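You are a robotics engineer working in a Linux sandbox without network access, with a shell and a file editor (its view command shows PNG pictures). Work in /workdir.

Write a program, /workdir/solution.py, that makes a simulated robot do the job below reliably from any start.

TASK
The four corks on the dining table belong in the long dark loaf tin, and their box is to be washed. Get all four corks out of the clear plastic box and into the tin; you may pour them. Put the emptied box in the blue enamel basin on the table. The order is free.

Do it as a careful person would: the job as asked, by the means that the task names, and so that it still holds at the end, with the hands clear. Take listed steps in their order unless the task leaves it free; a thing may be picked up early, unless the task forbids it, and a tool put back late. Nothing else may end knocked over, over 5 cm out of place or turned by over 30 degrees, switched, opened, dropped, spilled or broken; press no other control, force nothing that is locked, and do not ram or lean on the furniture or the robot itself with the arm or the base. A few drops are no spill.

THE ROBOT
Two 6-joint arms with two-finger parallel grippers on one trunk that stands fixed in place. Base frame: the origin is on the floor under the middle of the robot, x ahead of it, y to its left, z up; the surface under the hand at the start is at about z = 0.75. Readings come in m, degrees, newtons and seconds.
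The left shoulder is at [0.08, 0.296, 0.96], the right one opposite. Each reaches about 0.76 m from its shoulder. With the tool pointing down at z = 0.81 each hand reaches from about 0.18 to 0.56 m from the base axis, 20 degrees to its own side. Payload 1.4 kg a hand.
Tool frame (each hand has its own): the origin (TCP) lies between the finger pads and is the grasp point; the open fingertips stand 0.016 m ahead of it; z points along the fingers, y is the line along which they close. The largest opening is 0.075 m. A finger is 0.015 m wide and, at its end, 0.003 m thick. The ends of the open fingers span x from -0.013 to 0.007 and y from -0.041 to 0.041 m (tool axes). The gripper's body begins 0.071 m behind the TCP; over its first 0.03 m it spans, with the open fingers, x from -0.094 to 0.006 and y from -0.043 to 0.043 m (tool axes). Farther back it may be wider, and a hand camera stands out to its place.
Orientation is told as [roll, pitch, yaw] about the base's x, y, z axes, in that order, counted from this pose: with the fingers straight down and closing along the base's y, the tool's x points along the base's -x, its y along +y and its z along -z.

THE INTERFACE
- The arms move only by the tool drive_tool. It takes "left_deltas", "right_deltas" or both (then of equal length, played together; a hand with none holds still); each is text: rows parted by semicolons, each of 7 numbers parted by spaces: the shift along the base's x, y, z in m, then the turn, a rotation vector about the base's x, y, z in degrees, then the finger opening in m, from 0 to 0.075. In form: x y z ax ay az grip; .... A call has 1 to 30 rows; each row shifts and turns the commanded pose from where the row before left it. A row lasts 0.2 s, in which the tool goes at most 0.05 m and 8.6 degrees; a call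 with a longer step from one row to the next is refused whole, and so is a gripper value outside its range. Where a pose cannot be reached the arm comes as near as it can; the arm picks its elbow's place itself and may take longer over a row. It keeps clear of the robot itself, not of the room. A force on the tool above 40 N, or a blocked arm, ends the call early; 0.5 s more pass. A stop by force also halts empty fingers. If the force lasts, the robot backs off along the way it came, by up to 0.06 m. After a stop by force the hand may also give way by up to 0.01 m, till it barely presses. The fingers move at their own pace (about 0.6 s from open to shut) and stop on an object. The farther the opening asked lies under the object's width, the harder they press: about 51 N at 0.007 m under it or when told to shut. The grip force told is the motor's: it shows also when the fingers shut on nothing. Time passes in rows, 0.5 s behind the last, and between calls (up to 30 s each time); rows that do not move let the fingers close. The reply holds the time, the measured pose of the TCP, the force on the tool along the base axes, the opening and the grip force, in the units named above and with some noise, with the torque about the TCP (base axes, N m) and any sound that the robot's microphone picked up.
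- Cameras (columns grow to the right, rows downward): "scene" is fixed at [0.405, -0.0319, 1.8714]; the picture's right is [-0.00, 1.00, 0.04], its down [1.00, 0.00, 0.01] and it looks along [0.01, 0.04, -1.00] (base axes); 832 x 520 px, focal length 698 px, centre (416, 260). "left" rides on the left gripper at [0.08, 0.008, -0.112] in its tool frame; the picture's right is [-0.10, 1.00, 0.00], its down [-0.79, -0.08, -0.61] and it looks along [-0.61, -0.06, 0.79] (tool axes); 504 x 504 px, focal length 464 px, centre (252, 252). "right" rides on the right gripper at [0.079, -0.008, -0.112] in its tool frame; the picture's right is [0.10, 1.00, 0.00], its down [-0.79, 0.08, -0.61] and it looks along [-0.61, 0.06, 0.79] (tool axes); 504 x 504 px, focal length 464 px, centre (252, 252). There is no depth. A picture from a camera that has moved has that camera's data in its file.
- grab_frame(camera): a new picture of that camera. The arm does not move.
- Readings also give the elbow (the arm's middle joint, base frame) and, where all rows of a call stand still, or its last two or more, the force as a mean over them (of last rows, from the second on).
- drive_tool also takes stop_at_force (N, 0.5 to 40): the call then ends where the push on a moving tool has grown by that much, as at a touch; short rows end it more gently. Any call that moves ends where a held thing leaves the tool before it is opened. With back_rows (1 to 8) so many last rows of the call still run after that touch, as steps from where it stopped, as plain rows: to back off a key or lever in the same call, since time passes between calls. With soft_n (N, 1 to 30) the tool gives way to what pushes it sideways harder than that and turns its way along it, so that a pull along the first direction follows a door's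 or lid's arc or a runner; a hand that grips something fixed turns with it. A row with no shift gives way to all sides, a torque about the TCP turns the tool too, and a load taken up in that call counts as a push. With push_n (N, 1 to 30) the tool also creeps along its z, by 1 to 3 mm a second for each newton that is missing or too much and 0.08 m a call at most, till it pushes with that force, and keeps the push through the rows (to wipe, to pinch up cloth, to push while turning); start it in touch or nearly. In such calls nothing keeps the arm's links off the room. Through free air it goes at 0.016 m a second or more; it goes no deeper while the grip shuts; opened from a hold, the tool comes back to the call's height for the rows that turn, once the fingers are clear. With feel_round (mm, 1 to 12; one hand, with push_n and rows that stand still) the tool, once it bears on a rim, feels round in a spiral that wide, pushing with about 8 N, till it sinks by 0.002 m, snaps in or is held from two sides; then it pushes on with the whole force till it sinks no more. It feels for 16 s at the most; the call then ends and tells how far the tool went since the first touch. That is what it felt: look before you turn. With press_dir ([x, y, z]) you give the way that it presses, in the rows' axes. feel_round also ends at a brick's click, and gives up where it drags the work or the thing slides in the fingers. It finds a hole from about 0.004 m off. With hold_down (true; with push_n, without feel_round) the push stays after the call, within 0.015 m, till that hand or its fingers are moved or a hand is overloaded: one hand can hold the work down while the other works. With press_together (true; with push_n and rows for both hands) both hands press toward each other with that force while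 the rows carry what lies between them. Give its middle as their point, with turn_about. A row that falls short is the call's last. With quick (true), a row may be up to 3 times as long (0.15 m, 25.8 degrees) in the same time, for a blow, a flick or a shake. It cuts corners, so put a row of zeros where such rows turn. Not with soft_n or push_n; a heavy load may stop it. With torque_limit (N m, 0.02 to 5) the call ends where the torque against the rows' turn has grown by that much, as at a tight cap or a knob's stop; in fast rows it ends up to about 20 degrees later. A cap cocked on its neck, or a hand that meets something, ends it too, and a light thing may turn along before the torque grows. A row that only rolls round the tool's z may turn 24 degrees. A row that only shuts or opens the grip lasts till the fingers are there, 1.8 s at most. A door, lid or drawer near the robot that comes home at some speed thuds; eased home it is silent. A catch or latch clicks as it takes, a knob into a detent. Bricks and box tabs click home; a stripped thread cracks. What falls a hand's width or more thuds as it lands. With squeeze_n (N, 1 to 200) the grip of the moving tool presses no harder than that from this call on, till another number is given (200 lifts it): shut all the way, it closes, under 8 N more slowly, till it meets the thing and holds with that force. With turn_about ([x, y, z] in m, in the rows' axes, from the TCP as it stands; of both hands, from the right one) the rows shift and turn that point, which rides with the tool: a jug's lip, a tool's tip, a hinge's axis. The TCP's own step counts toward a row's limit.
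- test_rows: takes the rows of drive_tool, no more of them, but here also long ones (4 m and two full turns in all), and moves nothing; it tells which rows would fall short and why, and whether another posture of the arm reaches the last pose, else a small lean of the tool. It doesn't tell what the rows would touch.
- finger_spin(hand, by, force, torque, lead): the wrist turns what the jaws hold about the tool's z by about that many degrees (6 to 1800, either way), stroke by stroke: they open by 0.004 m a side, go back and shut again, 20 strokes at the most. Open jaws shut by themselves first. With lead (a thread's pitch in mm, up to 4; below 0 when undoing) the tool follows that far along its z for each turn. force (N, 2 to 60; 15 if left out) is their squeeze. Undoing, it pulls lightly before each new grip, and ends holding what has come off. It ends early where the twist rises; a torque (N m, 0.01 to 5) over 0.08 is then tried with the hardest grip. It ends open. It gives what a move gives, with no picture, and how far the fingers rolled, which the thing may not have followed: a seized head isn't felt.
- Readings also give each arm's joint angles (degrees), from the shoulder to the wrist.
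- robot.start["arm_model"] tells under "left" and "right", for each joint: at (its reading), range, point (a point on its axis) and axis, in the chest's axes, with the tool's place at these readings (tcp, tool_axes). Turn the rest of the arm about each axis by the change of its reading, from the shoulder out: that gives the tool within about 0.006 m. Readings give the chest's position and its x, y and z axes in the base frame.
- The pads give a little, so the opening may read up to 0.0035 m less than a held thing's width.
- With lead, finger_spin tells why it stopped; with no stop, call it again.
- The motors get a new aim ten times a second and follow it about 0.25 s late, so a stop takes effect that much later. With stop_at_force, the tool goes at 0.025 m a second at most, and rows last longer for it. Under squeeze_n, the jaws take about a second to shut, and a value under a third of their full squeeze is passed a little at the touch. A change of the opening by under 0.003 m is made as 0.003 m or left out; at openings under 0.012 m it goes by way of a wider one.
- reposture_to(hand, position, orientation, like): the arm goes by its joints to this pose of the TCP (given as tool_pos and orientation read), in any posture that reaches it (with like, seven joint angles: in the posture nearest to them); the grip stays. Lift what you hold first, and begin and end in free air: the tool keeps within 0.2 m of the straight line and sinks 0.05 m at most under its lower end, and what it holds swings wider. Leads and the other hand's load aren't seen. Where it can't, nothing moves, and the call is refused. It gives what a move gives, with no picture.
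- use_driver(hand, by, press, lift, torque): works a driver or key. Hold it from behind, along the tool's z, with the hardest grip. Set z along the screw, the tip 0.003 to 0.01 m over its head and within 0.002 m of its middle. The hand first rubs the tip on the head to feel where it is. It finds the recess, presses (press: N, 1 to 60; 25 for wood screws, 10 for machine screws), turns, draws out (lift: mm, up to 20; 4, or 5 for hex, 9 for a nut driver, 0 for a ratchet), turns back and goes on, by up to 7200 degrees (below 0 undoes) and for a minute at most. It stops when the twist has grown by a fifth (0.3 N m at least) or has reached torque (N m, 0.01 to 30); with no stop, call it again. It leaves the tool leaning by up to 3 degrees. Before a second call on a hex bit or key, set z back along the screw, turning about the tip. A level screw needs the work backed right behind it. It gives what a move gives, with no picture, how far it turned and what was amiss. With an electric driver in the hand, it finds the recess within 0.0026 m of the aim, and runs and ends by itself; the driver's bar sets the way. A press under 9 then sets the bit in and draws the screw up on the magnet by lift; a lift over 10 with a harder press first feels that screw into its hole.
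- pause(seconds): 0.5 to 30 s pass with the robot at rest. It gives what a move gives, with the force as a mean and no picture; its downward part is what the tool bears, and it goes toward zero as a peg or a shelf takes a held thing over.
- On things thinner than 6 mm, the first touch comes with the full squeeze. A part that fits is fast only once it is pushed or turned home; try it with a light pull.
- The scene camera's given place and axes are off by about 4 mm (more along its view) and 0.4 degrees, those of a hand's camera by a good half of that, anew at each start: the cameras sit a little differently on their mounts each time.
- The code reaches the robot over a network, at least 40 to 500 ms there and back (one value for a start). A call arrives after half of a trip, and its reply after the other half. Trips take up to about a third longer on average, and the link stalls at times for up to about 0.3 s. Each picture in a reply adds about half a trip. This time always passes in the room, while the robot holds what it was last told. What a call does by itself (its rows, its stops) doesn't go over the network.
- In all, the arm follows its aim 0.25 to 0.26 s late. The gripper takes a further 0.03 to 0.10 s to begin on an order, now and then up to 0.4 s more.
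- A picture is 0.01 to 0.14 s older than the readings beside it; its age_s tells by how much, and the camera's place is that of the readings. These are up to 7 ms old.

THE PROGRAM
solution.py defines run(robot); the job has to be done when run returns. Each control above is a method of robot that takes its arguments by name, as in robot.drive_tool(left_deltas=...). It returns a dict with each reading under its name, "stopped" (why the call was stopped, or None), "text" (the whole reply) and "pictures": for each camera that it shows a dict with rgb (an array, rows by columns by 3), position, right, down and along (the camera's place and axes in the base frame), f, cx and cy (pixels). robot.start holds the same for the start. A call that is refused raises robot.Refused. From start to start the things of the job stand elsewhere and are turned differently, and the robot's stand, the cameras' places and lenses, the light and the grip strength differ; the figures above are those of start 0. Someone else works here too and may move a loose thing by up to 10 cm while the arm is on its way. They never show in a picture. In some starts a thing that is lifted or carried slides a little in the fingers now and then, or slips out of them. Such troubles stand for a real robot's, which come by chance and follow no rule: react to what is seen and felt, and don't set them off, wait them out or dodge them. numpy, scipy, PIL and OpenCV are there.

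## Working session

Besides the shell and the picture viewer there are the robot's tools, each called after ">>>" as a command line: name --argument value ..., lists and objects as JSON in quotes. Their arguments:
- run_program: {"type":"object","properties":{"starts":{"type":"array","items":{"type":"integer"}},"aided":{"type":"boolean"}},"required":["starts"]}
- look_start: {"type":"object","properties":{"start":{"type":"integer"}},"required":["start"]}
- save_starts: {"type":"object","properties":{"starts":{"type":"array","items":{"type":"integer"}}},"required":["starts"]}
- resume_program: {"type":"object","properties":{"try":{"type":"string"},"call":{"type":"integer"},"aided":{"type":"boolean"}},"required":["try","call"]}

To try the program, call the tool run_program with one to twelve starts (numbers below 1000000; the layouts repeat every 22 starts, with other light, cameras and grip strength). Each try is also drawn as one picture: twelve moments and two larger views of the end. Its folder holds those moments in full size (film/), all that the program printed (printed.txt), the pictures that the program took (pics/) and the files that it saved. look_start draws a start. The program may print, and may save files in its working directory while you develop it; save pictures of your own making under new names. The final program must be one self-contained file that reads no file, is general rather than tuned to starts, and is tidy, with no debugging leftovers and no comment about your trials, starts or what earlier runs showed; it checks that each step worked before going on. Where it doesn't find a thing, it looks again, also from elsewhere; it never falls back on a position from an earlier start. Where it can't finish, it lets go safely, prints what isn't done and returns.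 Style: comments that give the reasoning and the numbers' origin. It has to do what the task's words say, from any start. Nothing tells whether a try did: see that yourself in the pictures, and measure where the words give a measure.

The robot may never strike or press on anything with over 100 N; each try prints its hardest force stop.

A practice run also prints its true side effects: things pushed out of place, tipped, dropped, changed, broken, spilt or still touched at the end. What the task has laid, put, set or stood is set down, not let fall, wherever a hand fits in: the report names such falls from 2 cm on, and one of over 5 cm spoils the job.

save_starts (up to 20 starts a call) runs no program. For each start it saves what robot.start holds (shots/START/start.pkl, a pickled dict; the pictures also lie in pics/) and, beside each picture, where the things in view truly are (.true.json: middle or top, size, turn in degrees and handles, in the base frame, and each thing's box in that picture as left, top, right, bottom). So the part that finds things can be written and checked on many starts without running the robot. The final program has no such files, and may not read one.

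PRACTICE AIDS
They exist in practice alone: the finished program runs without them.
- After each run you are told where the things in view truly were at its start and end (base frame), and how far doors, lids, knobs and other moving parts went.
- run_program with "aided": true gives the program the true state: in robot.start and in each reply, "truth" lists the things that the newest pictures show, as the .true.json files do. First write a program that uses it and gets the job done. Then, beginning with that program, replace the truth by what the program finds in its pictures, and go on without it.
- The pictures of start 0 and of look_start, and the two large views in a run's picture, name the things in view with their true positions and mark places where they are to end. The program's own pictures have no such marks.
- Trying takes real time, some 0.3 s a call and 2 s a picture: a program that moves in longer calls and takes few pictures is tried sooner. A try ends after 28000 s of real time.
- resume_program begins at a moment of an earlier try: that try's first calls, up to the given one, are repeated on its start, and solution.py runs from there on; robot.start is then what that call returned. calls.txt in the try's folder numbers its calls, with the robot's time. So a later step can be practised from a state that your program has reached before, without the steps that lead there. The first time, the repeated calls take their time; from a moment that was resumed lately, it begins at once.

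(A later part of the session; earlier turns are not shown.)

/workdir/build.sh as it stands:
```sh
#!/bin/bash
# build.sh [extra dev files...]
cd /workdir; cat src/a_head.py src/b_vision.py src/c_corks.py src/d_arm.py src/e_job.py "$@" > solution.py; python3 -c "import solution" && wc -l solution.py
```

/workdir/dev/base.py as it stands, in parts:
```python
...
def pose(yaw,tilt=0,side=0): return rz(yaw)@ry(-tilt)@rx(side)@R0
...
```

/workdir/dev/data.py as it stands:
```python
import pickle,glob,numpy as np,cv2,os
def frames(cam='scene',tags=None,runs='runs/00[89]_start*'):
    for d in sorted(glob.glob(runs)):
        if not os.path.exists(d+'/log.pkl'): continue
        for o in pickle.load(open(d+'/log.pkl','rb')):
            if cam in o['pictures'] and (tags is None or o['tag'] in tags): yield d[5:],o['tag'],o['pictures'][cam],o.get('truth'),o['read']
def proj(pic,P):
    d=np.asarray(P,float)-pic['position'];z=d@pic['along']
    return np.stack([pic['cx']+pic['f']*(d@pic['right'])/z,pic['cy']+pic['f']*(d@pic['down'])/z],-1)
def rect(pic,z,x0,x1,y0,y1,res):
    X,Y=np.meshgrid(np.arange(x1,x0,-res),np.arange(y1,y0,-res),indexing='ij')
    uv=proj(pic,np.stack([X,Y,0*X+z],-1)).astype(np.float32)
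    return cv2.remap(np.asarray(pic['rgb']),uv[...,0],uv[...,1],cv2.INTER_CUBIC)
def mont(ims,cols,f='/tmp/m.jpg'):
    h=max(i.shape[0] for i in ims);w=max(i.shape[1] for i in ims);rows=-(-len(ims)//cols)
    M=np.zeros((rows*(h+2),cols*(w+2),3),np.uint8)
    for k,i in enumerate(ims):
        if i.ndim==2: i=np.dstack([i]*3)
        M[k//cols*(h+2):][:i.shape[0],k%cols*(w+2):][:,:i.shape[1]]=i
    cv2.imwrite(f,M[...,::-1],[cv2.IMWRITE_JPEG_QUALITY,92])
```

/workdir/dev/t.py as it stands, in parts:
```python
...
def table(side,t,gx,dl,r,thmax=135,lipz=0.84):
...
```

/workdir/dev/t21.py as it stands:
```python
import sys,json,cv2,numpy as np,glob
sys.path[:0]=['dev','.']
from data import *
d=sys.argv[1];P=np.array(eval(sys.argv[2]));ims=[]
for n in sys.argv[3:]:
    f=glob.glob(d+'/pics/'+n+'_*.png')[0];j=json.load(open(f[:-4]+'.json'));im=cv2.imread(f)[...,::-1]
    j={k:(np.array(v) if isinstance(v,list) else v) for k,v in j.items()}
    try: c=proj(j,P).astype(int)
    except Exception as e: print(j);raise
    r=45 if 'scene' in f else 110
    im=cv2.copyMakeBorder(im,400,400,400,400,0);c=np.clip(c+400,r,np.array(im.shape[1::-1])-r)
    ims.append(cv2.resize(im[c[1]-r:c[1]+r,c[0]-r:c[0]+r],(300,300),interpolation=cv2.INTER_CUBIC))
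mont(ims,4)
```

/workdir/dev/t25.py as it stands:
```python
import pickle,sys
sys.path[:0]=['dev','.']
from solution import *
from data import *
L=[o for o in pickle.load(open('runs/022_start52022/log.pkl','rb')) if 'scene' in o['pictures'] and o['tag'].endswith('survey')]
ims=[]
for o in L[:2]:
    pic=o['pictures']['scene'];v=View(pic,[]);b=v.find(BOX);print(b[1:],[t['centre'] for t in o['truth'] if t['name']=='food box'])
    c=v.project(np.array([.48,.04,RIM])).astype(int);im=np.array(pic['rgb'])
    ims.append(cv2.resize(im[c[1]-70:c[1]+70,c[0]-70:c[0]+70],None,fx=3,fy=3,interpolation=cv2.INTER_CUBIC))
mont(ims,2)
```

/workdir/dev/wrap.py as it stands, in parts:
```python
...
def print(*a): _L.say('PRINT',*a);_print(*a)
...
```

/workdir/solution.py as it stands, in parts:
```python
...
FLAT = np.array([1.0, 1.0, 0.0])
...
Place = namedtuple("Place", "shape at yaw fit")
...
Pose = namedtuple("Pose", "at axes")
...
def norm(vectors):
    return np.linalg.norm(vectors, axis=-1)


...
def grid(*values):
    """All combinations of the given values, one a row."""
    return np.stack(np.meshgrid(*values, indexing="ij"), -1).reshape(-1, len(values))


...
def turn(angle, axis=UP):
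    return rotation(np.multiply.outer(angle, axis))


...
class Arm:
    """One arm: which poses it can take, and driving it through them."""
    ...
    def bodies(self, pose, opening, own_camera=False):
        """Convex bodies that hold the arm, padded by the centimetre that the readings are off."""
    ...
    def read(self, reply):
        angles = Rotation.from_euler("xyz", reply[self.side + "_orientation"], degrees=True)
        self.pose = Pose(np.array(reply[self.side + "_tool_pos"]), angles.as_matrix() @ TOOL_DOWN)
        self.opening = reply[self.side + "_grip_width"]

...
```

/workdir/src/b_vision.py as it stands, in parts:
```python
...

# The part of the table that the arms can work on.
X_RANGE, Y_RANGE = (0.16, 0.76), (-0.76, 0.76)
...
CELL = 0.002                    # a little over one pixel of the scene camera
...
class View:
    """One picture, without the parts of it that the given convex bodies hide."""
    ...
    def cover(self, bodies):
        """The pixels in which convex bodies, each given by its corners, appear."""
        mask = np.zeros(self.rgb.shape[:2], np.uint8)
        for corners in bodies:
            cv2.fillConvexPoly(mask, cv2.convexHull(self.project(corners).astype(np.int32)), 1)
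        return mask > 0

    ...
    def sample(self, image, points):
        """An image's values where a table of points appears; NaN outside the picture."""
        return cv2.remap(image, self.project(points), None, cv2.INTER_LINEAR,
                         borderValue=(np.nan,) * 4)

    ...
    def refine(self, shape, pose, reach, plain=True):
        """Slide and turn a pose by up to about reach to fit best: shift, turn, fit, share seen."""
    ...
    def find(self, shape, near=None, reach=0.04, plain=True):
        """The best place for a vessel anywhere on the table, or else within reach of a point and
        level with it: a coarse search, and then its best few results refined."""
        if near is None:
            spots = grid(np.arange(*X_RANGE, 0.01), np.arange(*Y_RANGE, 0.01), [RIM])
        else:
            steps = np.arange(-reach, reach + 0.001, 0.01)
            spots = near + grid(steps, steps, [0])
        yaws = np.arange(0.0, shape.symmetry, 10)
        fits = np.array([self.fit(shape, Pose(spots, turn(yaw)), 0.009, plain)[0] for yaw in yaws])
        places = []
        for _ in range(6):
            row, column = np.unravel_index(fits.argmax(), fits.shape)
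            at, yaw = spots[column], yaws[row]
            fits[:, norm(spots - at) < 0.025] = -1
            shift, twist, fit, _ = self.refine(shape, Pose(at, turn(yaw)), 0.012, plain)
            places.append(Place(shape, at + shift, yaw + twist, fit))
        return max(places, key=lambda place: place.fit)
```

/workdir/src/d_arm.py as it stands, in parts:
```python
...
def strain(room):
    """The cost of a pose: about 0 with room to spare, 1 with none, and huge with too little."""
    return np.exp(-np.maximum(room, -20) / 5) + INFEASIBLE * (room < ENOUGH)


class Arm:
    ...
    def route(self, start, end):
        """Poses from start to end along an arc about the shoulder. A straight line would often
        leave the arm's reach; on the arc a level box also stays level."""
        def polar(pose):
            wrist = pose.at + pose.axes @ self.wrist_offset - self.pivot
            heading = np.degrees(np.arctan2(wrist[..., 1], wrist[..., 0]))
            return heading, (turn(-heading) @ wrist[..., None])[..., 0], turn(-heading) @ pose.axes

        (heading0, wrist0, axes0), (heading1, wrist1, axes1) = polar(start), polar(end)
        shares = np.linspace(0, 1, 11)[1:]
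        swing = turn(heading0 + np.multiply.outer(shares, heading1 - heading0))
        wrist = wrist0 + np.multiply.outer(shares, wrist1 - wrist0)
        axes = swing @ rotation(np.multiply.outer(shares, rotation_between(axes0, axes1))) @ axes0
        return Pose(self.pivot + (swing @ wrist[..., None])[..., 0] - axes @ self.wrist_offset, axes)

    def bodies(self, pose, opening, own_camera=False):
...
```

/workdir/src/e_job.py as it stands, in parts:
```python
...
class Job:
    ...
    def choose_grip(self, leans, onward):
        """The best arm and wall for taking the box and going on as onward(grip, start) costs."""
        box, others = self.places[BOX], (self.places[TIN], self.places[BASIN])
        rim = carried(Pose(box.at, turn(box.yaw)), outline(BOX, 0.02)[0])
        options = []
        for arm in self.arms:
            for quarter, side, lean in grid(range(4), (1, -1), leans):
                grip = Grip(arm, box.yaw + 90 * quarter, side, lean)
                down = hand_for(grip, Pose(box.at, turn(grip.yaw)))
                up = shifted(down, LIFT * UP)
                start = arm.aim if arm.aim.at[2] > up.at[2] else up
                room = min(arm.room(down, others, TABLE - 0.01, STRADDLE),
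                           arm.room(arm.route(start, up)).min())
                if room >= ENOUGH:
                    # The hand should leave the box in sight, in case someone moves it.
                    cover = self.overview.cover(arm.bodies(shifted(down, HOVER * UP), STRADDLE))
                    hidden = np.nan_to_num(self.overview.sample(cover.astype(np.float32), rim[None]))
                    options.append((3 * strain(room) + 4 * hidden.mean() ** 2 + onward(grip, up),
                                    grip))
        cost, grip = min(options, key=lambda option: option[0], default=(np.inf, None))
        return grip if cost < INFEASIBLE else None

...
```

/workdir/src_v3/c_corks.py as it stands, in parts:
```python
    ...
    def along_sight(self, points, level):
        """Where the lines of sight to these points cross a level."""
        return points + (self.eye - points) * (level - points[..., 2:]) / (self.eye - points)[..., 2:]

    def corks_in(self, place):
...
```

View /tmp/m.jpg

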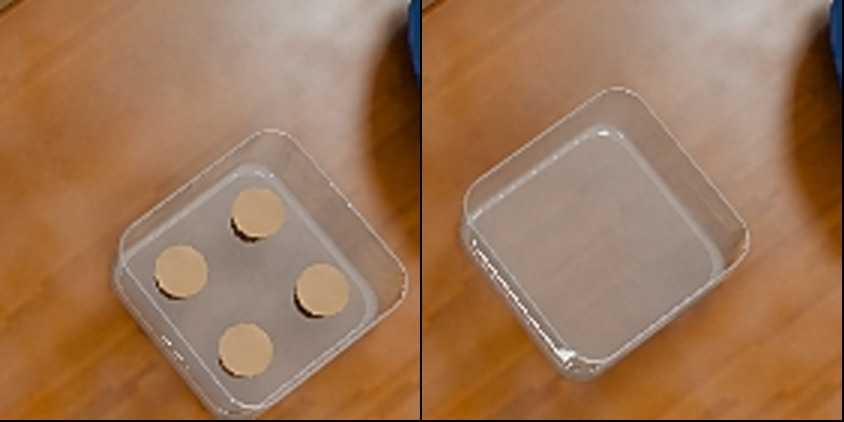

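```bash
cd /workdir && cp solution.py dev/old_sol.py && python3 - <<'EOF'
def sub(path, old, new):
    s = open(path).read()
    assert s.count(old) == 1, (path, old, s.count(old))
    open(path, "w").write(s.replace(old, new))
sub("src/b_vision.py", '''        level with it: a coarse search, and then its best few results refined."""
        if near is None:
''', '''        level with it: a coarse search, and then its best few results refined."""
        def refined(at, yaw, by):
            shift, twist, fit, _ = self.refine(shape, Pose(at, turn(yaw)), by, plain)
            return Place(shape, at + shift, yaw + twist, fit)

        if near is None:
''')
sub("src/b_vision.py", '''            at, yaw = spots[column], yaws[row]
            fits[:, norm(spots - at) < 0.025] = -1
            shift, twist, fit, _ = self.refine(shape, Pose(at, turn(yaw)), 0.012, plain)
            places.append(Place(shape, at + shift, yaw + twist, fit))
        return max(places, key=lambda place: place.fit)
''', '''            places.append(refined(spots[column], yaws[row], 0.012))
            fits[:, norm(spots - spots[column]) < 0.025] = -1
        best = max(places, key=lambda place: place.fit)
        # In glare a clear floor's edge outweighs the rim at the coarse scale. So the best place
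        # is slid once more, finely, by as much as a wall shows.
        steps = np.arange(-14, 15) * CELL
        spots = best.at + grid(steps, steps, [0])
        fits, _ = self.fit(shape, Pose(spots, turn(best.yaw)), 0.003, plain)
        return max(best, refined(spots[fits.argmax()], best.yaw, 0.003), key=lambda place: place.fit)
''')
EOF
./build.sh; cat > dev/t26.py <<'EOF'
import pickle,sys,glob,os
sys.path[:0]=['dev','.']
import solution as N, old_sol as O, numpy as np
class Rb: start=pickle.load(open('shots/3/start.pkl','rb'))
E=[]
for d in sorted(glob.glob('runs/01[47]_start*')+glob.glob('runs/02[234]_start*'))[int(sys.argv[1])::2]:
    for k,o in enumerate(pickle.load(open(d+'/log.pkl','rb'))):
        if 'scene' not in o['pictures'] or not o['tag'].endswith(('survey','take_box/has_moved')): continue
        t=[t for t in o['truth'] if t['name']=='food box']
        if not t or t[0]['centre'][2]>0.79: continue
        c=np.array(t[0]['centre'])*N.FLAT+N.RIM*N.UP;r=[]
        for M in(O,N):
            arms=[M.Arm(Rb,s) for s in('left','right')]
            for a in arms: a.read(o['read'])
            v=M.View(o['pictures']['scene'],[b for a in arms for b in a.bodies(a.pose,a.opening)])
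            p=v.find(M.BOX,c+[0.0133,-0.0071,0],0.08);r+=[N.norm(p.at-c)*1000,p.fit]
        E.append(r)
        if abs(r[0]-r[2])>2.5 or r[2]>14 or r[3]<0.7: print(d[5:],k,o['tag'][-12:],np.round(r,2))
E=np.array(E);print(len(E),E.mean(0).round(3),E.max(0).round(2),E.min(0).round(2))
EOF
(python3 dev/t26.py 0 > /tmp/a0.txt 2>&1 & python3 dev/t26.py 1 > /tmp/a1.txt 2>&1; wait); cat /tmp/a0.txt /tmp/a1.txt
```

```text
1008 solution.py
014_start200 0 survey [15.44  0.99 15.44  0.99]
014_start200 1 ox/has_moved [15.44  0.9  15.44  0.9 ]
014_start200 2 ox/has_moved [15.88  0.9  15.88  0.9 ]
014_start200 9 survey [14.13  1.   14.13  1.  ]
014_start200 11 ox/has_moved [14.54  0.89 11.9   0.9 ]
017_start90017 9 ox/has_moved [ 4.53  0.81 11.35  0.86]
022_start41000 2 ox/has_moved [9.76 0.72 5.94 0.86]
022_start41000 11 ox/has_moved [9.1  0.72 4.79 0.82]
023_start63000 0 survey [14.34  1.   14.34  1.  ]
023_start63000 1 ox/has_moved [14.34  0.89 14.34  0.89]
023_start63000 2 ox/has_moved [14.33  0.89 14.33  0.89]
023_start63000 7 ox/has_moved [12.48  0.91 15.34  0.91]
024_start200 0 survey [15.44  0.99 15.44  0.99]
024_start200 1 ox/has_moved [15.44  0.9  15.44  0.9 ]
024_start200 2 ox/has_moved [15.   0.9 15.   0.9]
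150 [8.037 0.921 8.009 0.924] [15.88  1.   15.88  1.  ] [0.32 0.72 0.71 0.77]
017_start999331 3 survey [6.96 0.68 3.7  0.96]
022_start52012 0 survey [10.18  0.78 17.78  0.9 ]
022_start52012 1 ox/has_moved [10.26  0.75 17.4   0.81]
022_start52012 8 survey [16.43  0.99 16.43  0.99]
022_start52012 9 ox/has_moved [16.87  0.89 16.87  0.89]
022_start52012 10 ox/has_moved [16.43  0.88 16.43  0.88]
186 [5.972 0.912 6.027 0.917] [16.87  1.   17.78  1.  ] [0.32 0.68 0.32 0.71]
```

```bash
cd /workdir && python3 dev/t25.py; awk 'length>100{print FILENAME": "FNR": "length}' src/*.py; python3 -m pyflakes solution.py 2>&1 | head; grep -n -i "open(\|pickle\|truth\|trial\|debug\|start [0-9]\|earlier\|import " solution.py; grep -n -B3 -A1 "^# -----" solution.py | head -60
```

```text
(array([0.521, 0.045, 0.82 ]), np.float64(90.5), np.float64(0.8804141283035278)) [[0.52, 0.04, 0.785]]
(array([0.473, 0.025, 0.82 ]), np.float64(-1.5), np.float64(0.8560121059417725)) [[0.472, 0.02, 0.785]]
src/b_vision.py: 135: 101
src/c_corks.py: 13: 102
src/d_arm.py: 119: 101
src/e_job.py: 246: 101
python3.13: No module named pyflakes
10:from collections import Counter, namedtuple
12:import cv2
13:import numpy as np
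14:from scipy import ndimage
15:from scipy.spatial import KDTree
16:from scipy.spatial.transform import Rotation
229:            trials = best + grid(steps, steps, 500 * steps if shape.symmetry > 1 else [0])
230:            poses = Pose(pose.at + trials * FLAT, turn(trials[:, 2]) @ pose.axes)
233:            best = trials[index]
46-    """The job cannot go on."""
47-
48-
49:# ---------------------------------------------------------------------------- geometry
50-
--
124-    return carried(pose, grid([-half, half], [-half, half], [-HEIGHT - margin, margin]))
125-
126-
127:# ---------------------------------------------------------------------------- seeing
128-
--
317-        excused = self.sample(self.cover(ignored).astype(np.float32), points) > 0
318-        return distances(spots, points[(sharp > 1) & ~excused])
319-
320:# ---------------------------------------------------------------------------- arms
321-
--
502-
503-
504-
505:# ---------------------------------------------------------------------------- planning
506-
--
599-    return costs.min(), part(down, costs.argmin())
600-
601-
602:# ---------------------------------------------------------------------------- the job
603-
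```

```bash
cd /workdir && python3 - <<'EOF'
def sub(path, old, new):
    s = open(path).read()
    assert s.count(old) == 1, (path, old, s.count(old))
    open(path, "w").write(s.replace(old, new))
sub("src/b_vision.py", '''        return max(best, refined(spots[fits.argmax()], best.yaw, 0.003), key=lambda place: place.fit)
''', '''        slid = refined(spots[fits.argmax()], best.yaw, 0.003)
        return slid if slid.fit > best.fit else best
''')
sub("src/b_vision.py", '''            trials = best + grid(steps, steps, 500 * steps if shape.symmetry > 1 else [0])
            poses = Pose(pose.at + trials * FLAT, turn(trials[:, 2]) @ pose.axes)
''', '''            changes = best + grid(steps, steps, 500 * steps if shape.symmetry > 1 else [0])
            poses = Pose(pose.at + changes * FLAT, turn(changes[:, 2]) @ pose.axes)
''')
sub("src/b_vision.py", "best = trials[index]", "best = changes[index]")
sub("src/b_vision.py", "# The part of the table that the arms can work on.", "# The part of the table that the arms can reach.")
sub("src/c_corks.py", '''        return points + (self.eye - points) * (level - points[..., 2:]) / (self.eye - points)[..., 2:]
''', '''        sights = self.eye - points
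        return points + sights * (level - points[..., 2:]) / sights[..., 2:]
''')
sub("src/d_arm.py", '''        return Pose(self.pivot + (swing @ wrist[..., None])[..., 0] - axes @ self.wrist_offset, axes)
''', '''        wrist = self.pivot + (swing @ wrist[..., None])[..., 0]
        return Pose(wrist - axes @ self.wrist_offset, axes)
''')
sub("src/e_job.py", '''                    hidden = np.nan_to_num(self.overview.sample(cover.astype(np.float32), rim[None]))
                    options.append((3 * strain(room) + 4 * hidden.mean() ** 2 + onward(grip, up),
                                    grip))
''', '''                    hidden = (self.overview.sample(cover.astype(np.float32), rim[None]) > 0.5).mean()
                    options.append((3 * strain(room) + 4 * hidden ** 2 + onward(grip, up), grip))
'''.replace("(self.overview.sample(cover.astype(np.float32), rim[None]) > 0.5).mean()", "np.mean(self.overview.sample(np.float32(cover), rim[None]) > 0.5)"))
# uniform spacing between the parts
import re
for n in ("c_corks", "d_arm"):
    s = open(f"src/{n}.py").read().rstrip("\n") + "\n\n"
    open(f"src/{n}.py", "w").write(s)
EOF
./build.sh; awk 'length>100{print FNR": "length}' solution.py; python3 - <<'EOF'
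import re,ast
s=open('/workdir/solution.py').read()
print('triple blank', [s[:m.start()].count('\n') for m in re.finditer(r'\n\n\n\n',s)])
t=ast.parse(s)
names=[n.name for n in ast.walk(t) if isinstance(n,(ast.FunctionDef,ast.ClassDef))]+[x.id for n in t.body if isinstance(n,ast.Assign) for tt in n.targets for x in ast.walk(tt) if isinstance(x,ast.Name)]
print('unused',[n for n in names if len(re.findall(r'\b'+n+r'\b',s))<2])
EOF
sed -n 505,560p solution.py
```

```text
1011 solution.py
triple blank [504]
unused ['run']
        return at - self.pose.at



# ---------------------------------------------------------------------------- planning

# The pinched wall runs along the box's x, with the box on the hand's left (side 1) or right (-1).
Grip = namedtuple("Grip", "arm yaw side lean")
# Camera and readings together can be off by 22 mm; this opening still straddles the wall then.
STRADDLE = 0.06
WALL = (0.001, 0.006)           # the pinched wall reads 2 to 3 mm, fingers shut on nothing 0
# The box is carried with its foot 4 cm over the rims; lag and sag take half of that.
LIFT = 0.11
HOVER = 0.075                   # the fingers and the hand's camera are clear of all rims here
# Cork slides on plastic at a slope of 17 to 36 degrees, that is at a tip of 107 to 126. With the
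# hand leaning by 60 degrees, the wrist reaches the last tip with some degrees to spare.
TIPS = np.linspace(0, 126, 17)
LAST_SAFE_TIP = 10              # up to this one of TIPS the wall still slopes back into the box
POUR_LEANS = (60,)
CARRY_LEANS = (30, 40, 50)
# Tipped askew by the first angle, the box gathers the corks to a stream 8 cm wide, but does not
# yet heap them up in its corner, from where the upper ones would fly too far. The second angle
# is less tidy, but reaches a tin that stands 6 cm farther off.
SPOUTS = (25, 55)
FLIGHT = 0.04                   # the corks pass the tin's rim 1.5 to 6 cm ahead of the lip
OVER_CORK = 0.008 * UP          # from a cork's middle to the tool: the fingertips clear the table
BETWEEN_ARMS = np.array([0.44, 0.04, RIM])      # well within the reach of both


def pinch_point(grip):
    """The tool in the box's axes: 13 mm under the rim, so that the inner finger stays above the
    corks, and 10 mm past the wall's middle, so that the hand's camera clears the wall behind."""
    return np.array([0.01, -grip.side * (BOX.half[1] - 0.001), -0.013])


def hand_for(grip, box):
    return Pose(box.at + box.axes @ pinch_point(grip), box.axes @ leaning(0, grip.lean))


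def box_held(grip):
    """Where the box is by the arm's readings."""
    axes = grip.arm.pose.axes @ leaning(0, grip.lean).T
    return Pose(grip.arm.pose.at - axes @ pinch_point(grip), axes)


def plan_pour(grip, start, tin, spouts=SPOUTS):
    """The cost and the poses, one for each of TIPS, of a pour into the middle of the tin.

    The stream fits the tin from any side. So the box's heading is free, and it is changed evenly
    during the pour as suits the wrist."""
    spout = turn(grip.side * spouts[0])[:, 0]
    # The middle of the stream, as far out as the box's leading corner.
    lip = spout * (outline(BOX, 0.002)[0] @ spout).max()
    headings = turn(np.arange(0, 360, 3))
    axes = headings @ turn(TIPS, np.cross(UP, spout))[:, None]
    # The lip sinks towards the tin's rim as the box's foot swings up; sag takes up to 2 cm more.
```

```bash
cd /workdir && python3 - <<'EOF'
s=open("src/d_arm.py").read().rstrip("\n")+"\n"
open("src/d_arm.py","w").write(s)
s=open("src/e_job.py").read().lstrip("\n")
open("src/e_job.py","w").write("\n\n"+s)
s=open("src/e_job.py").read()
old='''# Cork slides on plastic at a slope of 17 to 36 degrees, that is at a tip of 107 to 126. With the
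# hand leaning by 60 degrees, the wrist reaches the last tip with some degrees to spare.
TIPS = np.linspace(0, 126, 17)
LAST_SAFE_TIP = 10              # up to this one of TIPS the wall still slopes back into the box
POUR_LEANS = (60,)
CARRY_LEANS = (30, 40, 50)
'''
new='''# Cork slides on plastic at a slope of 17 to 36 degrees, that is at a tip of 107 to 126.
TIPS = np.linspace(0, 126, 17)
LAST_SAFE_TIP = 10              # up to this one of TIPS the wall still slopes back into the box
POUR_LEANS = (60,)              # with less the wrist misses the last tip, with more the camera
CARRY_LEANS = (30, 40, 50)      # ... meets the table; a lean gives reach when carrying, too
'''
new='''# Cork slides on plastic at a slope of 17 to 36 degrees, that is at a tip of 107 to 126.
TIPS = np.linspace(0, 126, 17)
LAST_SAFE_TIP = 10              # up to this one of TIPS the wall still slopes back into the box
# How far the hand leans when it takes the box. From 60 degrees the wrist can make the whole tip;
# with much more the hand's camera would meet the table. For carrying, a lean only adds reach.
POUR_LEANS = (60,)
CARRY_LEANS = (30, 40, 50)
'''
assert s.count(old)==1
open("src/e_job.py","w").write(s.replace(old,new))
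EOF
./build.sh; grep -c "_pk\|devrun" solution.py; python3 -c "
import re;s=open('solution.py').read();print(len(re.findall(r'\n\n\n\n',s)),max(map(len,s.split('\n'))))"; cp solution.py dev/final_b.py; md5sum solution.py
```

```text
1011 solution.py
0
0 100
cbfc81ceabd09aae15ce22aec0de203b  solution.py
```

>>> run_program --starts '[77000,77001,77002,77003,77004,77005,77006,77007,77008,77009,77010]'

```text
start 77000: the program ran to its end; ended at 104 s after 47 calls; force stops 0; side effects: none; picture: runs/025_start77000/film.png
truly, at the start (base frame, m): cork middle [0.5, 0.06, 0.768], turned 90.0 degrees; loaf tin middle [0.476, -0.185, 0.785], turned 49.0 degrees; cork middle [0.5, 0.12, 0.768], turned 90.0 degrees; cork middle [0.44, 0.06, 0.768], turned 90.0 degrees; cork middle [0.44, 0.12, 0.768], turned 90.0 degrees; food box middle [0.47, 0.09, 0.785], turned 90.0 degrees; enamel basin middle [0.49, 0.35, 0.786], turned 90.0 degrees
truly, at the end (base frame, m): cork middle [0.446, -0.22, 0.768], turned 38.0 degrees; loaf tin middle [0.476, -0.185, 0.785], turned 49.0 degrees; cork middle [0.446, -0.175, 0.768], turned -45.0 degrees; cork middle [0.427, -0.265, 0.768], turned -116.0 degrees; cork middle [0.54, -0.127, 0.768], turned 74.0 degrees; food box middle [0.488, 0.352, 0.809], turned 95.0 degrees; enamel basin middle [0.49, 0.35, 0.786], turned 90.0 degrees; napkin middle [0.41, -0.5, 0.752], its own corners [[0.486, -0.577, 0.751], [0.487, -0.57, 0.752], [0.481, -0.572, 0.753], [0.48, -0.573, 0.754]], 26% lying open; fork middle [0.55, -0.48, 0.752], turned 90.0 degrees
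Done: the corks are in the tin and the box is in the basin.

start 77001: the program ran to its end; ended at 117 s after 46 calls; force stops 0; side effects: none; picture: runs/025_start77001/film.png
truly, at the start (base frame, m): cork middle [0.55, -0.04, 0.768], turned 90.0 degrees; loaf tin middle [0.444, -0.312, 0.785], turned 9.0 degrees; cork middle [0.55, 0.02, 0.768], turned 90.0 degrees; cork middle [0.49, -0.04, 0.768], turned 90.0 degrees; cork middle [0.49, 0.02, 0.768], turned 90.0 degrees; food box middle [0.52, -0.01, 0.785], turned 90.0 degrees; enamel basin middle [0.54, 0.25, 0.786], turned 90.0 degrees
truly, at the end (base frame, m): cork middle [0.391, -0.32, 0.768], turned 40.0 degrees; loaf tin middle [0.444, -0.312, 0.785], turned 9.0 degrees; cork middle [0.439, -0.331, 0.768], turned -7.0 degrees; cork middle [0.407, -0.29, 0.768], turned 27.0 degrees; cork middle [0.356, -0.347, 0.768], turned -14.0 degrees; food box middle [0.538, 0.243, 0.809], turned 103.0 degrees; enamel basin middle [0.54, 0.25, 0.786], turned 90.0 degrees; napkin middle [0.46, -0.6, 0.752], its own corners [[0.536, -0.677, 0.751], [0.537, -0.67, 0.752], [0.532, -0.672, 0.753], [0.53, -0.673, 0.754]], 26% lying open
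Done: the corks are in the tin and the box is in the basin.

start 77002: the program ran to its end; ended at 119 s after 53 calls; force stops 0; side effects: none; picture: runs/025_start77002/film.png
truly, at the start (base frame, m): cork middle [0.5, 0.01, 0.768], turned 90.0 degrees; loaf tin middle [0.383, -0.192, 0.785], turned -161.0 degrees; cork middle [0.5, 0.07, 0.768], turned 90.0 degrees; cork middle [0.44, 0.01, 0.768], turned 90.0 degrees; cork middle [0.44, 0.07, 0.768], turned 90.0 degrees; food box middle [0.47, 0.04, 0.785], turned 90.0 degrees; enamel basin middle [0.49, 0.3, 0.786], turned 90.0 degrees
truly, at the end (base frame, m): cork middle [0.471, -0.177, 0.768], turned -129.0 degrees; loaf tin middle [0.383, -0.192, 0.785], turned -161.0 degrees; cork middle [0.365, -0.19, 0.768], turned -46.0 degrees; cork middle [0.391, -0.16, 0.768], turned -158.0 degrees; cork middle [0.32, -0.183, 0.768], turned 41.0 degrees; food box middle [0.49, 0.289, 0.809], turned 90.0 degrees; enamel basin middle [0.489, 0.298, 0.786], turned 93.0 degrees; napkin middle [0.41, -0.55, 0.752], its own corners [[0.486, -0.627, 0.751], [0.487, -0.62, 0.752], [0.482, -0.622, 0.753], [0.48, -0.623, 0.754]], 26% lying open; fork middle [0.55, -0.53, 0.752], turned 90.0 degrees
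Setback: the box is no longer where it was.
Done: the corks are in the tin and the box is in the basin.

start 77003: the program ran to its end; ended at 113 s after 47 calls; force stops 0; side effects: none; picture: runs/025_start77003/film.png
truly, at the start (base frame, m): cork middle [0.5, 0.01, 0.768], turned 90.0 degrees; loaf tin middle [0.432, -0.296, 0.785], turned 91.0 degrees; cork middle [0.5, 0.07, 0.768], turned 90.0 degrees; cork middle [0.44, 0.01, 0.768], turned 90.0 degrees; cork middle [0.44, 0.07, 0.768], turned 90.0 degrees; food box middle [0.47, 0.04, 0.785], turned 90.0 degrees; enamel basin middle [0.49, 0.3, 0.786], turned 90.0 degrees
truly, at the end (base frame, m): cork middle [0.402, -0.342, 0.768], turned 162.0 degrees; loaf tin middle [0.432, -0.296, 0.785], turned 91.0 degrees; cork middle [0.441, -0.297, 0.768], turned 118.0 degrees; cork middle [0.412, -0.383, 0.768], turned 52.0 degrees; cork middle [0.466, -0.32, 0.768], turned -165.0 degrees; food box middle [0.489, 0.304, 0.809], turned 89.0 degrees; enamel basin middle [0.49, 0.3, 0.786], turned 90.0 degrees; napkin middle [0.41, -0.55, 0.752], its own corners [[0.486, -0.627, 0.751], [0.487, -0.62, 0.752], [0.481, -0.622, 0.753], [0.48, -0.623, 0.754]], 26% lying open; fork middle [0.55, -0.53, 0.752], turned 90.0 degrees
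Done: the corks are in the tin and the box is in the basin.

start 77004: the program ran to its end; ended at 105 s after 47 calls; force stops 0; side effects: none; picture: runs/025_start77004/film.png
truly, at the start (base frame, m): cork middle [0.55, -0.04, 0.768], turned 90.0 degrees; loaf tin middle [0.46, -0.306, 0.785], turned -111.0 degrees; cork middle [0.55, 0.02, 0.768], turned 90.0 degrees; cork middle [0.49, -0.04, 0.768], turned 90.0 degrees; cork middle [0.49, 0.02, 0.768], turned 90.0 degrees; food box middle [0.52, -0.01, 0.785], turned 90.0 degrees; enamel basin middle [0.54, 0.25, 0.786], turned 90.0 degrees
truly, at the end (base frame, m): cork middle [0.438, -0.291, 0.768], turned 38.0 degrees; loaf tin middle [0.46, -0.306, 0.785], turned -112.0 degrees; cork middle [0.482, -0.214, 0.768], turned 70.0 degrees; cork middle [0.47, -0.29, 0.768], turned -79.0 degrees; cork middle [0.501, -0.273, 0.768], turned 7.0 degrees; food box middle [0.536, 0.248, 0.809], turned 92.0 degrees; enamel basin middle [0.54, 0.25, 0.786], turned 90.0 degrees; napkin middle [0.46, -0.6, 0.752], its own corners [[0.536, -0.677, 0.751], [0.537, -0.67, 0.752], [0.531, -0.672, 0.753], [0.53, -0.673, 0.754]], 26% lying open
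Done: the corks are in the tin and the box is in the basin.

start 77005: the program ran to its end; ended at 106 s after 48 calls; force stops 0; side effects: none; picture: runs/025_start77005/film.png
truly, at the start (base frame, m): cork middle [0.5, 0.01, 0.768], turned 90.0 degrees; loaf tin middle [0.362, -0.2, 0.785], turned 38.0 degrees; cork middle [0.5, 0.07, 0.768], turned 90.0 degrees; cork middle [0.44, 0.01, 0.768], turned 90.0 degrees; cork middle [0.44, 0.07, 0.768], turned 90.0 degrees; food box middle [0.47, 0.04, 0.785], turned 90.0 degrees; enamel basin middle [0.49, 0.3, 0.786], turned 90.0 degrees
truly, at the end (base frame, m): cork middle [0.327, -0.238, 0.768], turned 155.0 degrees; loaf tin middle [0.362, -0.2, 0.785], turned 38.0 degrees; cork middle [0.39, -0.141, 0.768], turned -148.0 degrees; cork middle [0.303, -0.265, 0.768], turned -167.0 degrees; cork middle [0.422, -0.136, 0.768], turned 98.0 degrees; food box middle [0.49, 0.299, 0.809], turned 88.0 degrees; enamel basin middle [0.49, 0.299, 0.786], turned 91.0 degrees; napkin middle [0.41, -0.55, 0.752], its own corners [[0.486, -0.627, 0.751], [0.487, -0.62, 0.752], [0.482, -0.622, 0.753], [0.48, -0.623, 0.754]], 26% lying open; fork middle [0.55, -0.53, 0.752], turned 90.0 degrees
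Done: the corks are in the tin and the box is in the basin.

start 77006: the program ran to its end; ended at 101 s after 46 calls; force stops 0; side effects: none; picture: runs/025_start77006/film.png
truly, at the start (base frame, m): cork middle [0.45, 0.01, 0.768], turned 90.0 degrees; loaf tin middle [0.424, -0.242, 0.785], turned -122.0 degrees; cork middle [0.45, 0.07, 0.768], turned 90.0 degrees; cork middle [0.39, 0.01, 0.768], turned 90.0 degrees; cork middle [0.39, 0.07, 0.768], turned 90.0 degrees; food box middle [0.42, 0.04, 0.785], turned 90.0 degrees; enamel basin middle [0.44, 0.3, 0.786], turned 90.0 degrees; pepper shaker middle [0.6, -0.21, 0.792], turned 90.0 degrees
truly, at the end (base frame, m): cork middle [0.427, -0.18, 0.768], turned -22.0 degrees; loaf tin middle [0.424, -0.242, 0.785], turned -122.0 degrees; cork middle [0.412, -0.248, 0.768], turned 89.0 degrees; cork middle [0.416, -0.206, 0.768], turned 71.0 degrees; cork middle [0.447, -0.255, 0.768], turned -2.0 degrees; food box middle [0.444, 0.3, 0.809], turned 90.0 degrees; enamel basin middle [0.44, 0.3, 0.786], turned 90.0 degrees; napkin middle [0.36, -0.55, 0.752], its own corners [[0.436, -0.627, 0.751], [0.437, -0.62, 0.752], [0.432, -0.622, 0.753], [0.43, -0.623, 0.754]], 26% lying open; fork middle [0.5, -0.53, 0.752], turned 90.0 degrees
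Done: the corks are in the tin and the box is in the basin.

start 77007: the program ran to its end; ended at 105 s after 46 calls; force stops 0; side effects: none; picture: runs/025_start77007/film.png
truly, at the start (base frame, m): cork middle [0.55, 0.06, 0.768], turned 90.0 degrees; loaf tin middle [0.46, -0.287, 0.785], turned 177.0 degrees; cork middle [0.55, 0.12, 0.768], turned 90.0 degrees; cork middle [0.49, 0.06, 0.768], turned 90.0 degrees; cork middle [0.49, 0.12, 0.768], turned 90.0 degrees; food box middle [0.52, 0.09, 0.785], turned 90.0 degrees; enamel basin middle [0.54, 0.35, 0.786], turned 90.0 degrees
truly, at the end (base frame, m): cork middle [0.518, -0.323, 0.768], turned -105.0 degrees; loaf tin middle [0.46, -0.287, 0.785], turned 177.0 degrees; cork middle [0.443, -0.261, 0.768], turned -109.0 degrees; cork middle [0.49, -0.259, 0.768], turned -151.0 degrees; cork middle [0.374, -0.267, 0.768], turned 15.0 degrees; food box middle [0.546, 0.35, 0.809], turned 87.0 degrees; enamel basin middle [0.54, 0.347, 0.786], turned 92.0 degrees; napkin middle [0.46, -0.5, 0.752], its own corners [[0.536, -0.577, 0.751], [0.537, -0.57, 0.752], [0.532, -0.572, 0.753], [0.53, -0.573, 0.754]], 26% lying open
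Done: the corks are in the tin and the box is in the basin.

start 77008: the program ran to its end; ended at 109 s after 47 calls; force stops 0; side effects: none; picture: runs/025_start77008/film.png
truly, at the start (base frame, m): cork middle [0.5, -0.04, 0.768], turned 90.0 degrees; loaf tin middle [0.409, -0.361, 0.785], turned -60.0 degrees; cork middle [0.5, 0.02, 0.768], turned 90.0 degrees; cork middle [0.44, -0.04, 0.768], turned 90.0 degrees; cork middle [0.44, 0.02, 0.768], turned 90.0 degrees; food box middle [0.47, -0.01, 0.785], turned 90.0 degrees; enamel basin middle [0.49, 0.25, 0.786], turned 90.0 degrees; pepper shaker middle [0.65, -0.26, 0.792], turned 90.0 degrees
truly, at the end (base frame, m): cork middle [0.46, -0.383, 0.768], turned 152.0 degrees; loaf tin middle [0.409, -0.361, 0.785], turned -60.0 degrees; cork middle [0.432, -0.348, 0.768], turned -125.0 degrees; cork middle [0.441, -0.409, 0.768], turned 178.0 degrees; cork middle [0.476, -0.423, 0.768], turned 1.0 degrees; food box middle [0.491, 0.253, 0.809], turned 87.0 degrees; enamel basin middle [0.49, 0.25, 0.786], turned 90.0 degrees; napkin middle [0.41, -0.6, 0.752], its own corners [[0.486, -0.677, 0.751], [0.487, -0.67, 0.752], [0.482, -0.672, 0.753], [0.48, -0.673, 0.754]], 26% lying open; fork middle [0.55, -0.58, 0.752], turned 90.0 degrees
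Done: the corks are in the tin and the box is in the basin.

start 77009: the program ran to its end; ended at 102 s after 48 calls; force stops 0; side effects: none; picture: runs/025_start77009/film.png
truly, at the start (base frame, m): cork middle [0.45, 0.01, 0.768], turned 90.0 degrees; loaf tin middle [0.413, -0.2, 0.785], turned 52.0 degrees; cork middle [0.45, 0.07, 0.768], turned 90.0 degrees; cork middle [0.39, 0.01, 0.768], turned 90.0 degrees; cork middle [0.39, 0.07, 0.768], turned 90.0 degrees; food box middle [0.42, 0.04, 0.785], turned 90.0 degrees; enamel basin middle [0.44, 0.3, 0.786], turned 90.0 degrees; pepper shaker middle [0.6, -0.21, 0.792], turned 90.0 degrees; salt shaker middle [0.6, -0.27, 0.792], turned 90.0 degrees
truly, at the end (base frame, m): cork middle [0.381, -0.248, 0.768], turned 63.0 degrees; loaf tin middle [0.413, -0.2, 0.785], turned 52.0 degrees; cork middle [0.352, -0.234, 0.768], turned -160.0 degrees; cork middle [0.378, -0.198, 0.768], turned -12.0 degrees; cork middle [0.378, -0.287, 0.768], turned 119.0 degrees; food box middle [0.437, 0.298, 0.809], turned 91.0 degrees; enamel basin middle [0.441, 0.299, 0.786], turned 91.0 degrees; napkin middle [0.36, -0.55, 0.752], its own corners [[0.436, -0.627, 0.751], [0.437, -0.62, 0.752], [0.431, -0.622, 0.753], [0.43, -0.623, 0.754]], 26% lying open; fork middle [0.5, -0.53, 0.752], turned 90.0 degrees
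Done: the corks are in the tin and the box is in the basin.

start 77010: the program ran to its end; ended at 100 s after 48 calls; force stops 0; side effects: none; picture: runs/025_start77010/film.png
truly, at the start (base frame, m): cork middle [0.5, 0.06, 0.768], turned 90.0 degrees; loaf tin middle [0.363, -0.153, 0.785], turned -122.0 degrees; cork middle [0.5, 0.12, 0.768], turned 90.0 degrees; cork middle [0.44, 0.06, 0.768], turned 90.0 degrees; cork middle [0.44, 0.12, 0.768], turned 90.0 degrees; food box middle [0.47, 0.09, 0.785], turned 90.0 degrees; enamel basin middle [0.49, 0.35, 0.786], turned 90.0 degrees
truly, at the end (base frame, m): cork middle [0.35, -0.168, 0.768], turned -68.0 degrees; loaf tin middle [0.363, -0.153, 0.785], turned -122.0 degrees; cork middle [0.391, -0.151, 0.768], turned 144.0 degrees; cork middle [0.36, -0.197, 0.768], turned -43.0 degrees; cork middle [0.341, -0.132, 0.768], turned 157.0 degrees; food box middle [0.49, 0.355, 0.809], turned 104.0 degrees; enamel basin middle [0.49, 0.35, 0.786], turned 90.0 degrees; napkin middle [0.41, -0.5, 0.752], its own corners [[0.486, -0.577, 0.751], [0.487, -0.57, 0.752], [0.482, -0.572, 0.753], [0.48, -0.573, 0.754]], 26% lying open; fork middle [0.55, -0.48, 0.752], turned 90.0 degrees
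Done: the corks are in the tin and the box is in the basin.
```

```bash
cd /workdir && md5sum solution.py dev/final_b.py && ls runs/025_start77002/pics | grep "scene.png" | tr '\n' ' ' && python3 dev/t21.py runs/025_start77002 "[0.47,0.04,0.8]" $(ls runs/025_start77002/pics | grep "scene.png" | cut -c1-3 | tail -n +2 | head -16)
```

```text
cbfc81ceabd09aae15ce22aec0de203b  solution.py
cbfc81ceabd09aae15ce22aec0de203b  dev/final_b.py
000_scene.png 004_scene.png 008_scene.png 011_scene.png 018_scene.png 020_scene.png 027_scene.png 029_scene.png 037_scene.png 041_scene.png 045_scene.png 049_scene.png 051_scene.png 058_scene.png 065_scene.png 
```

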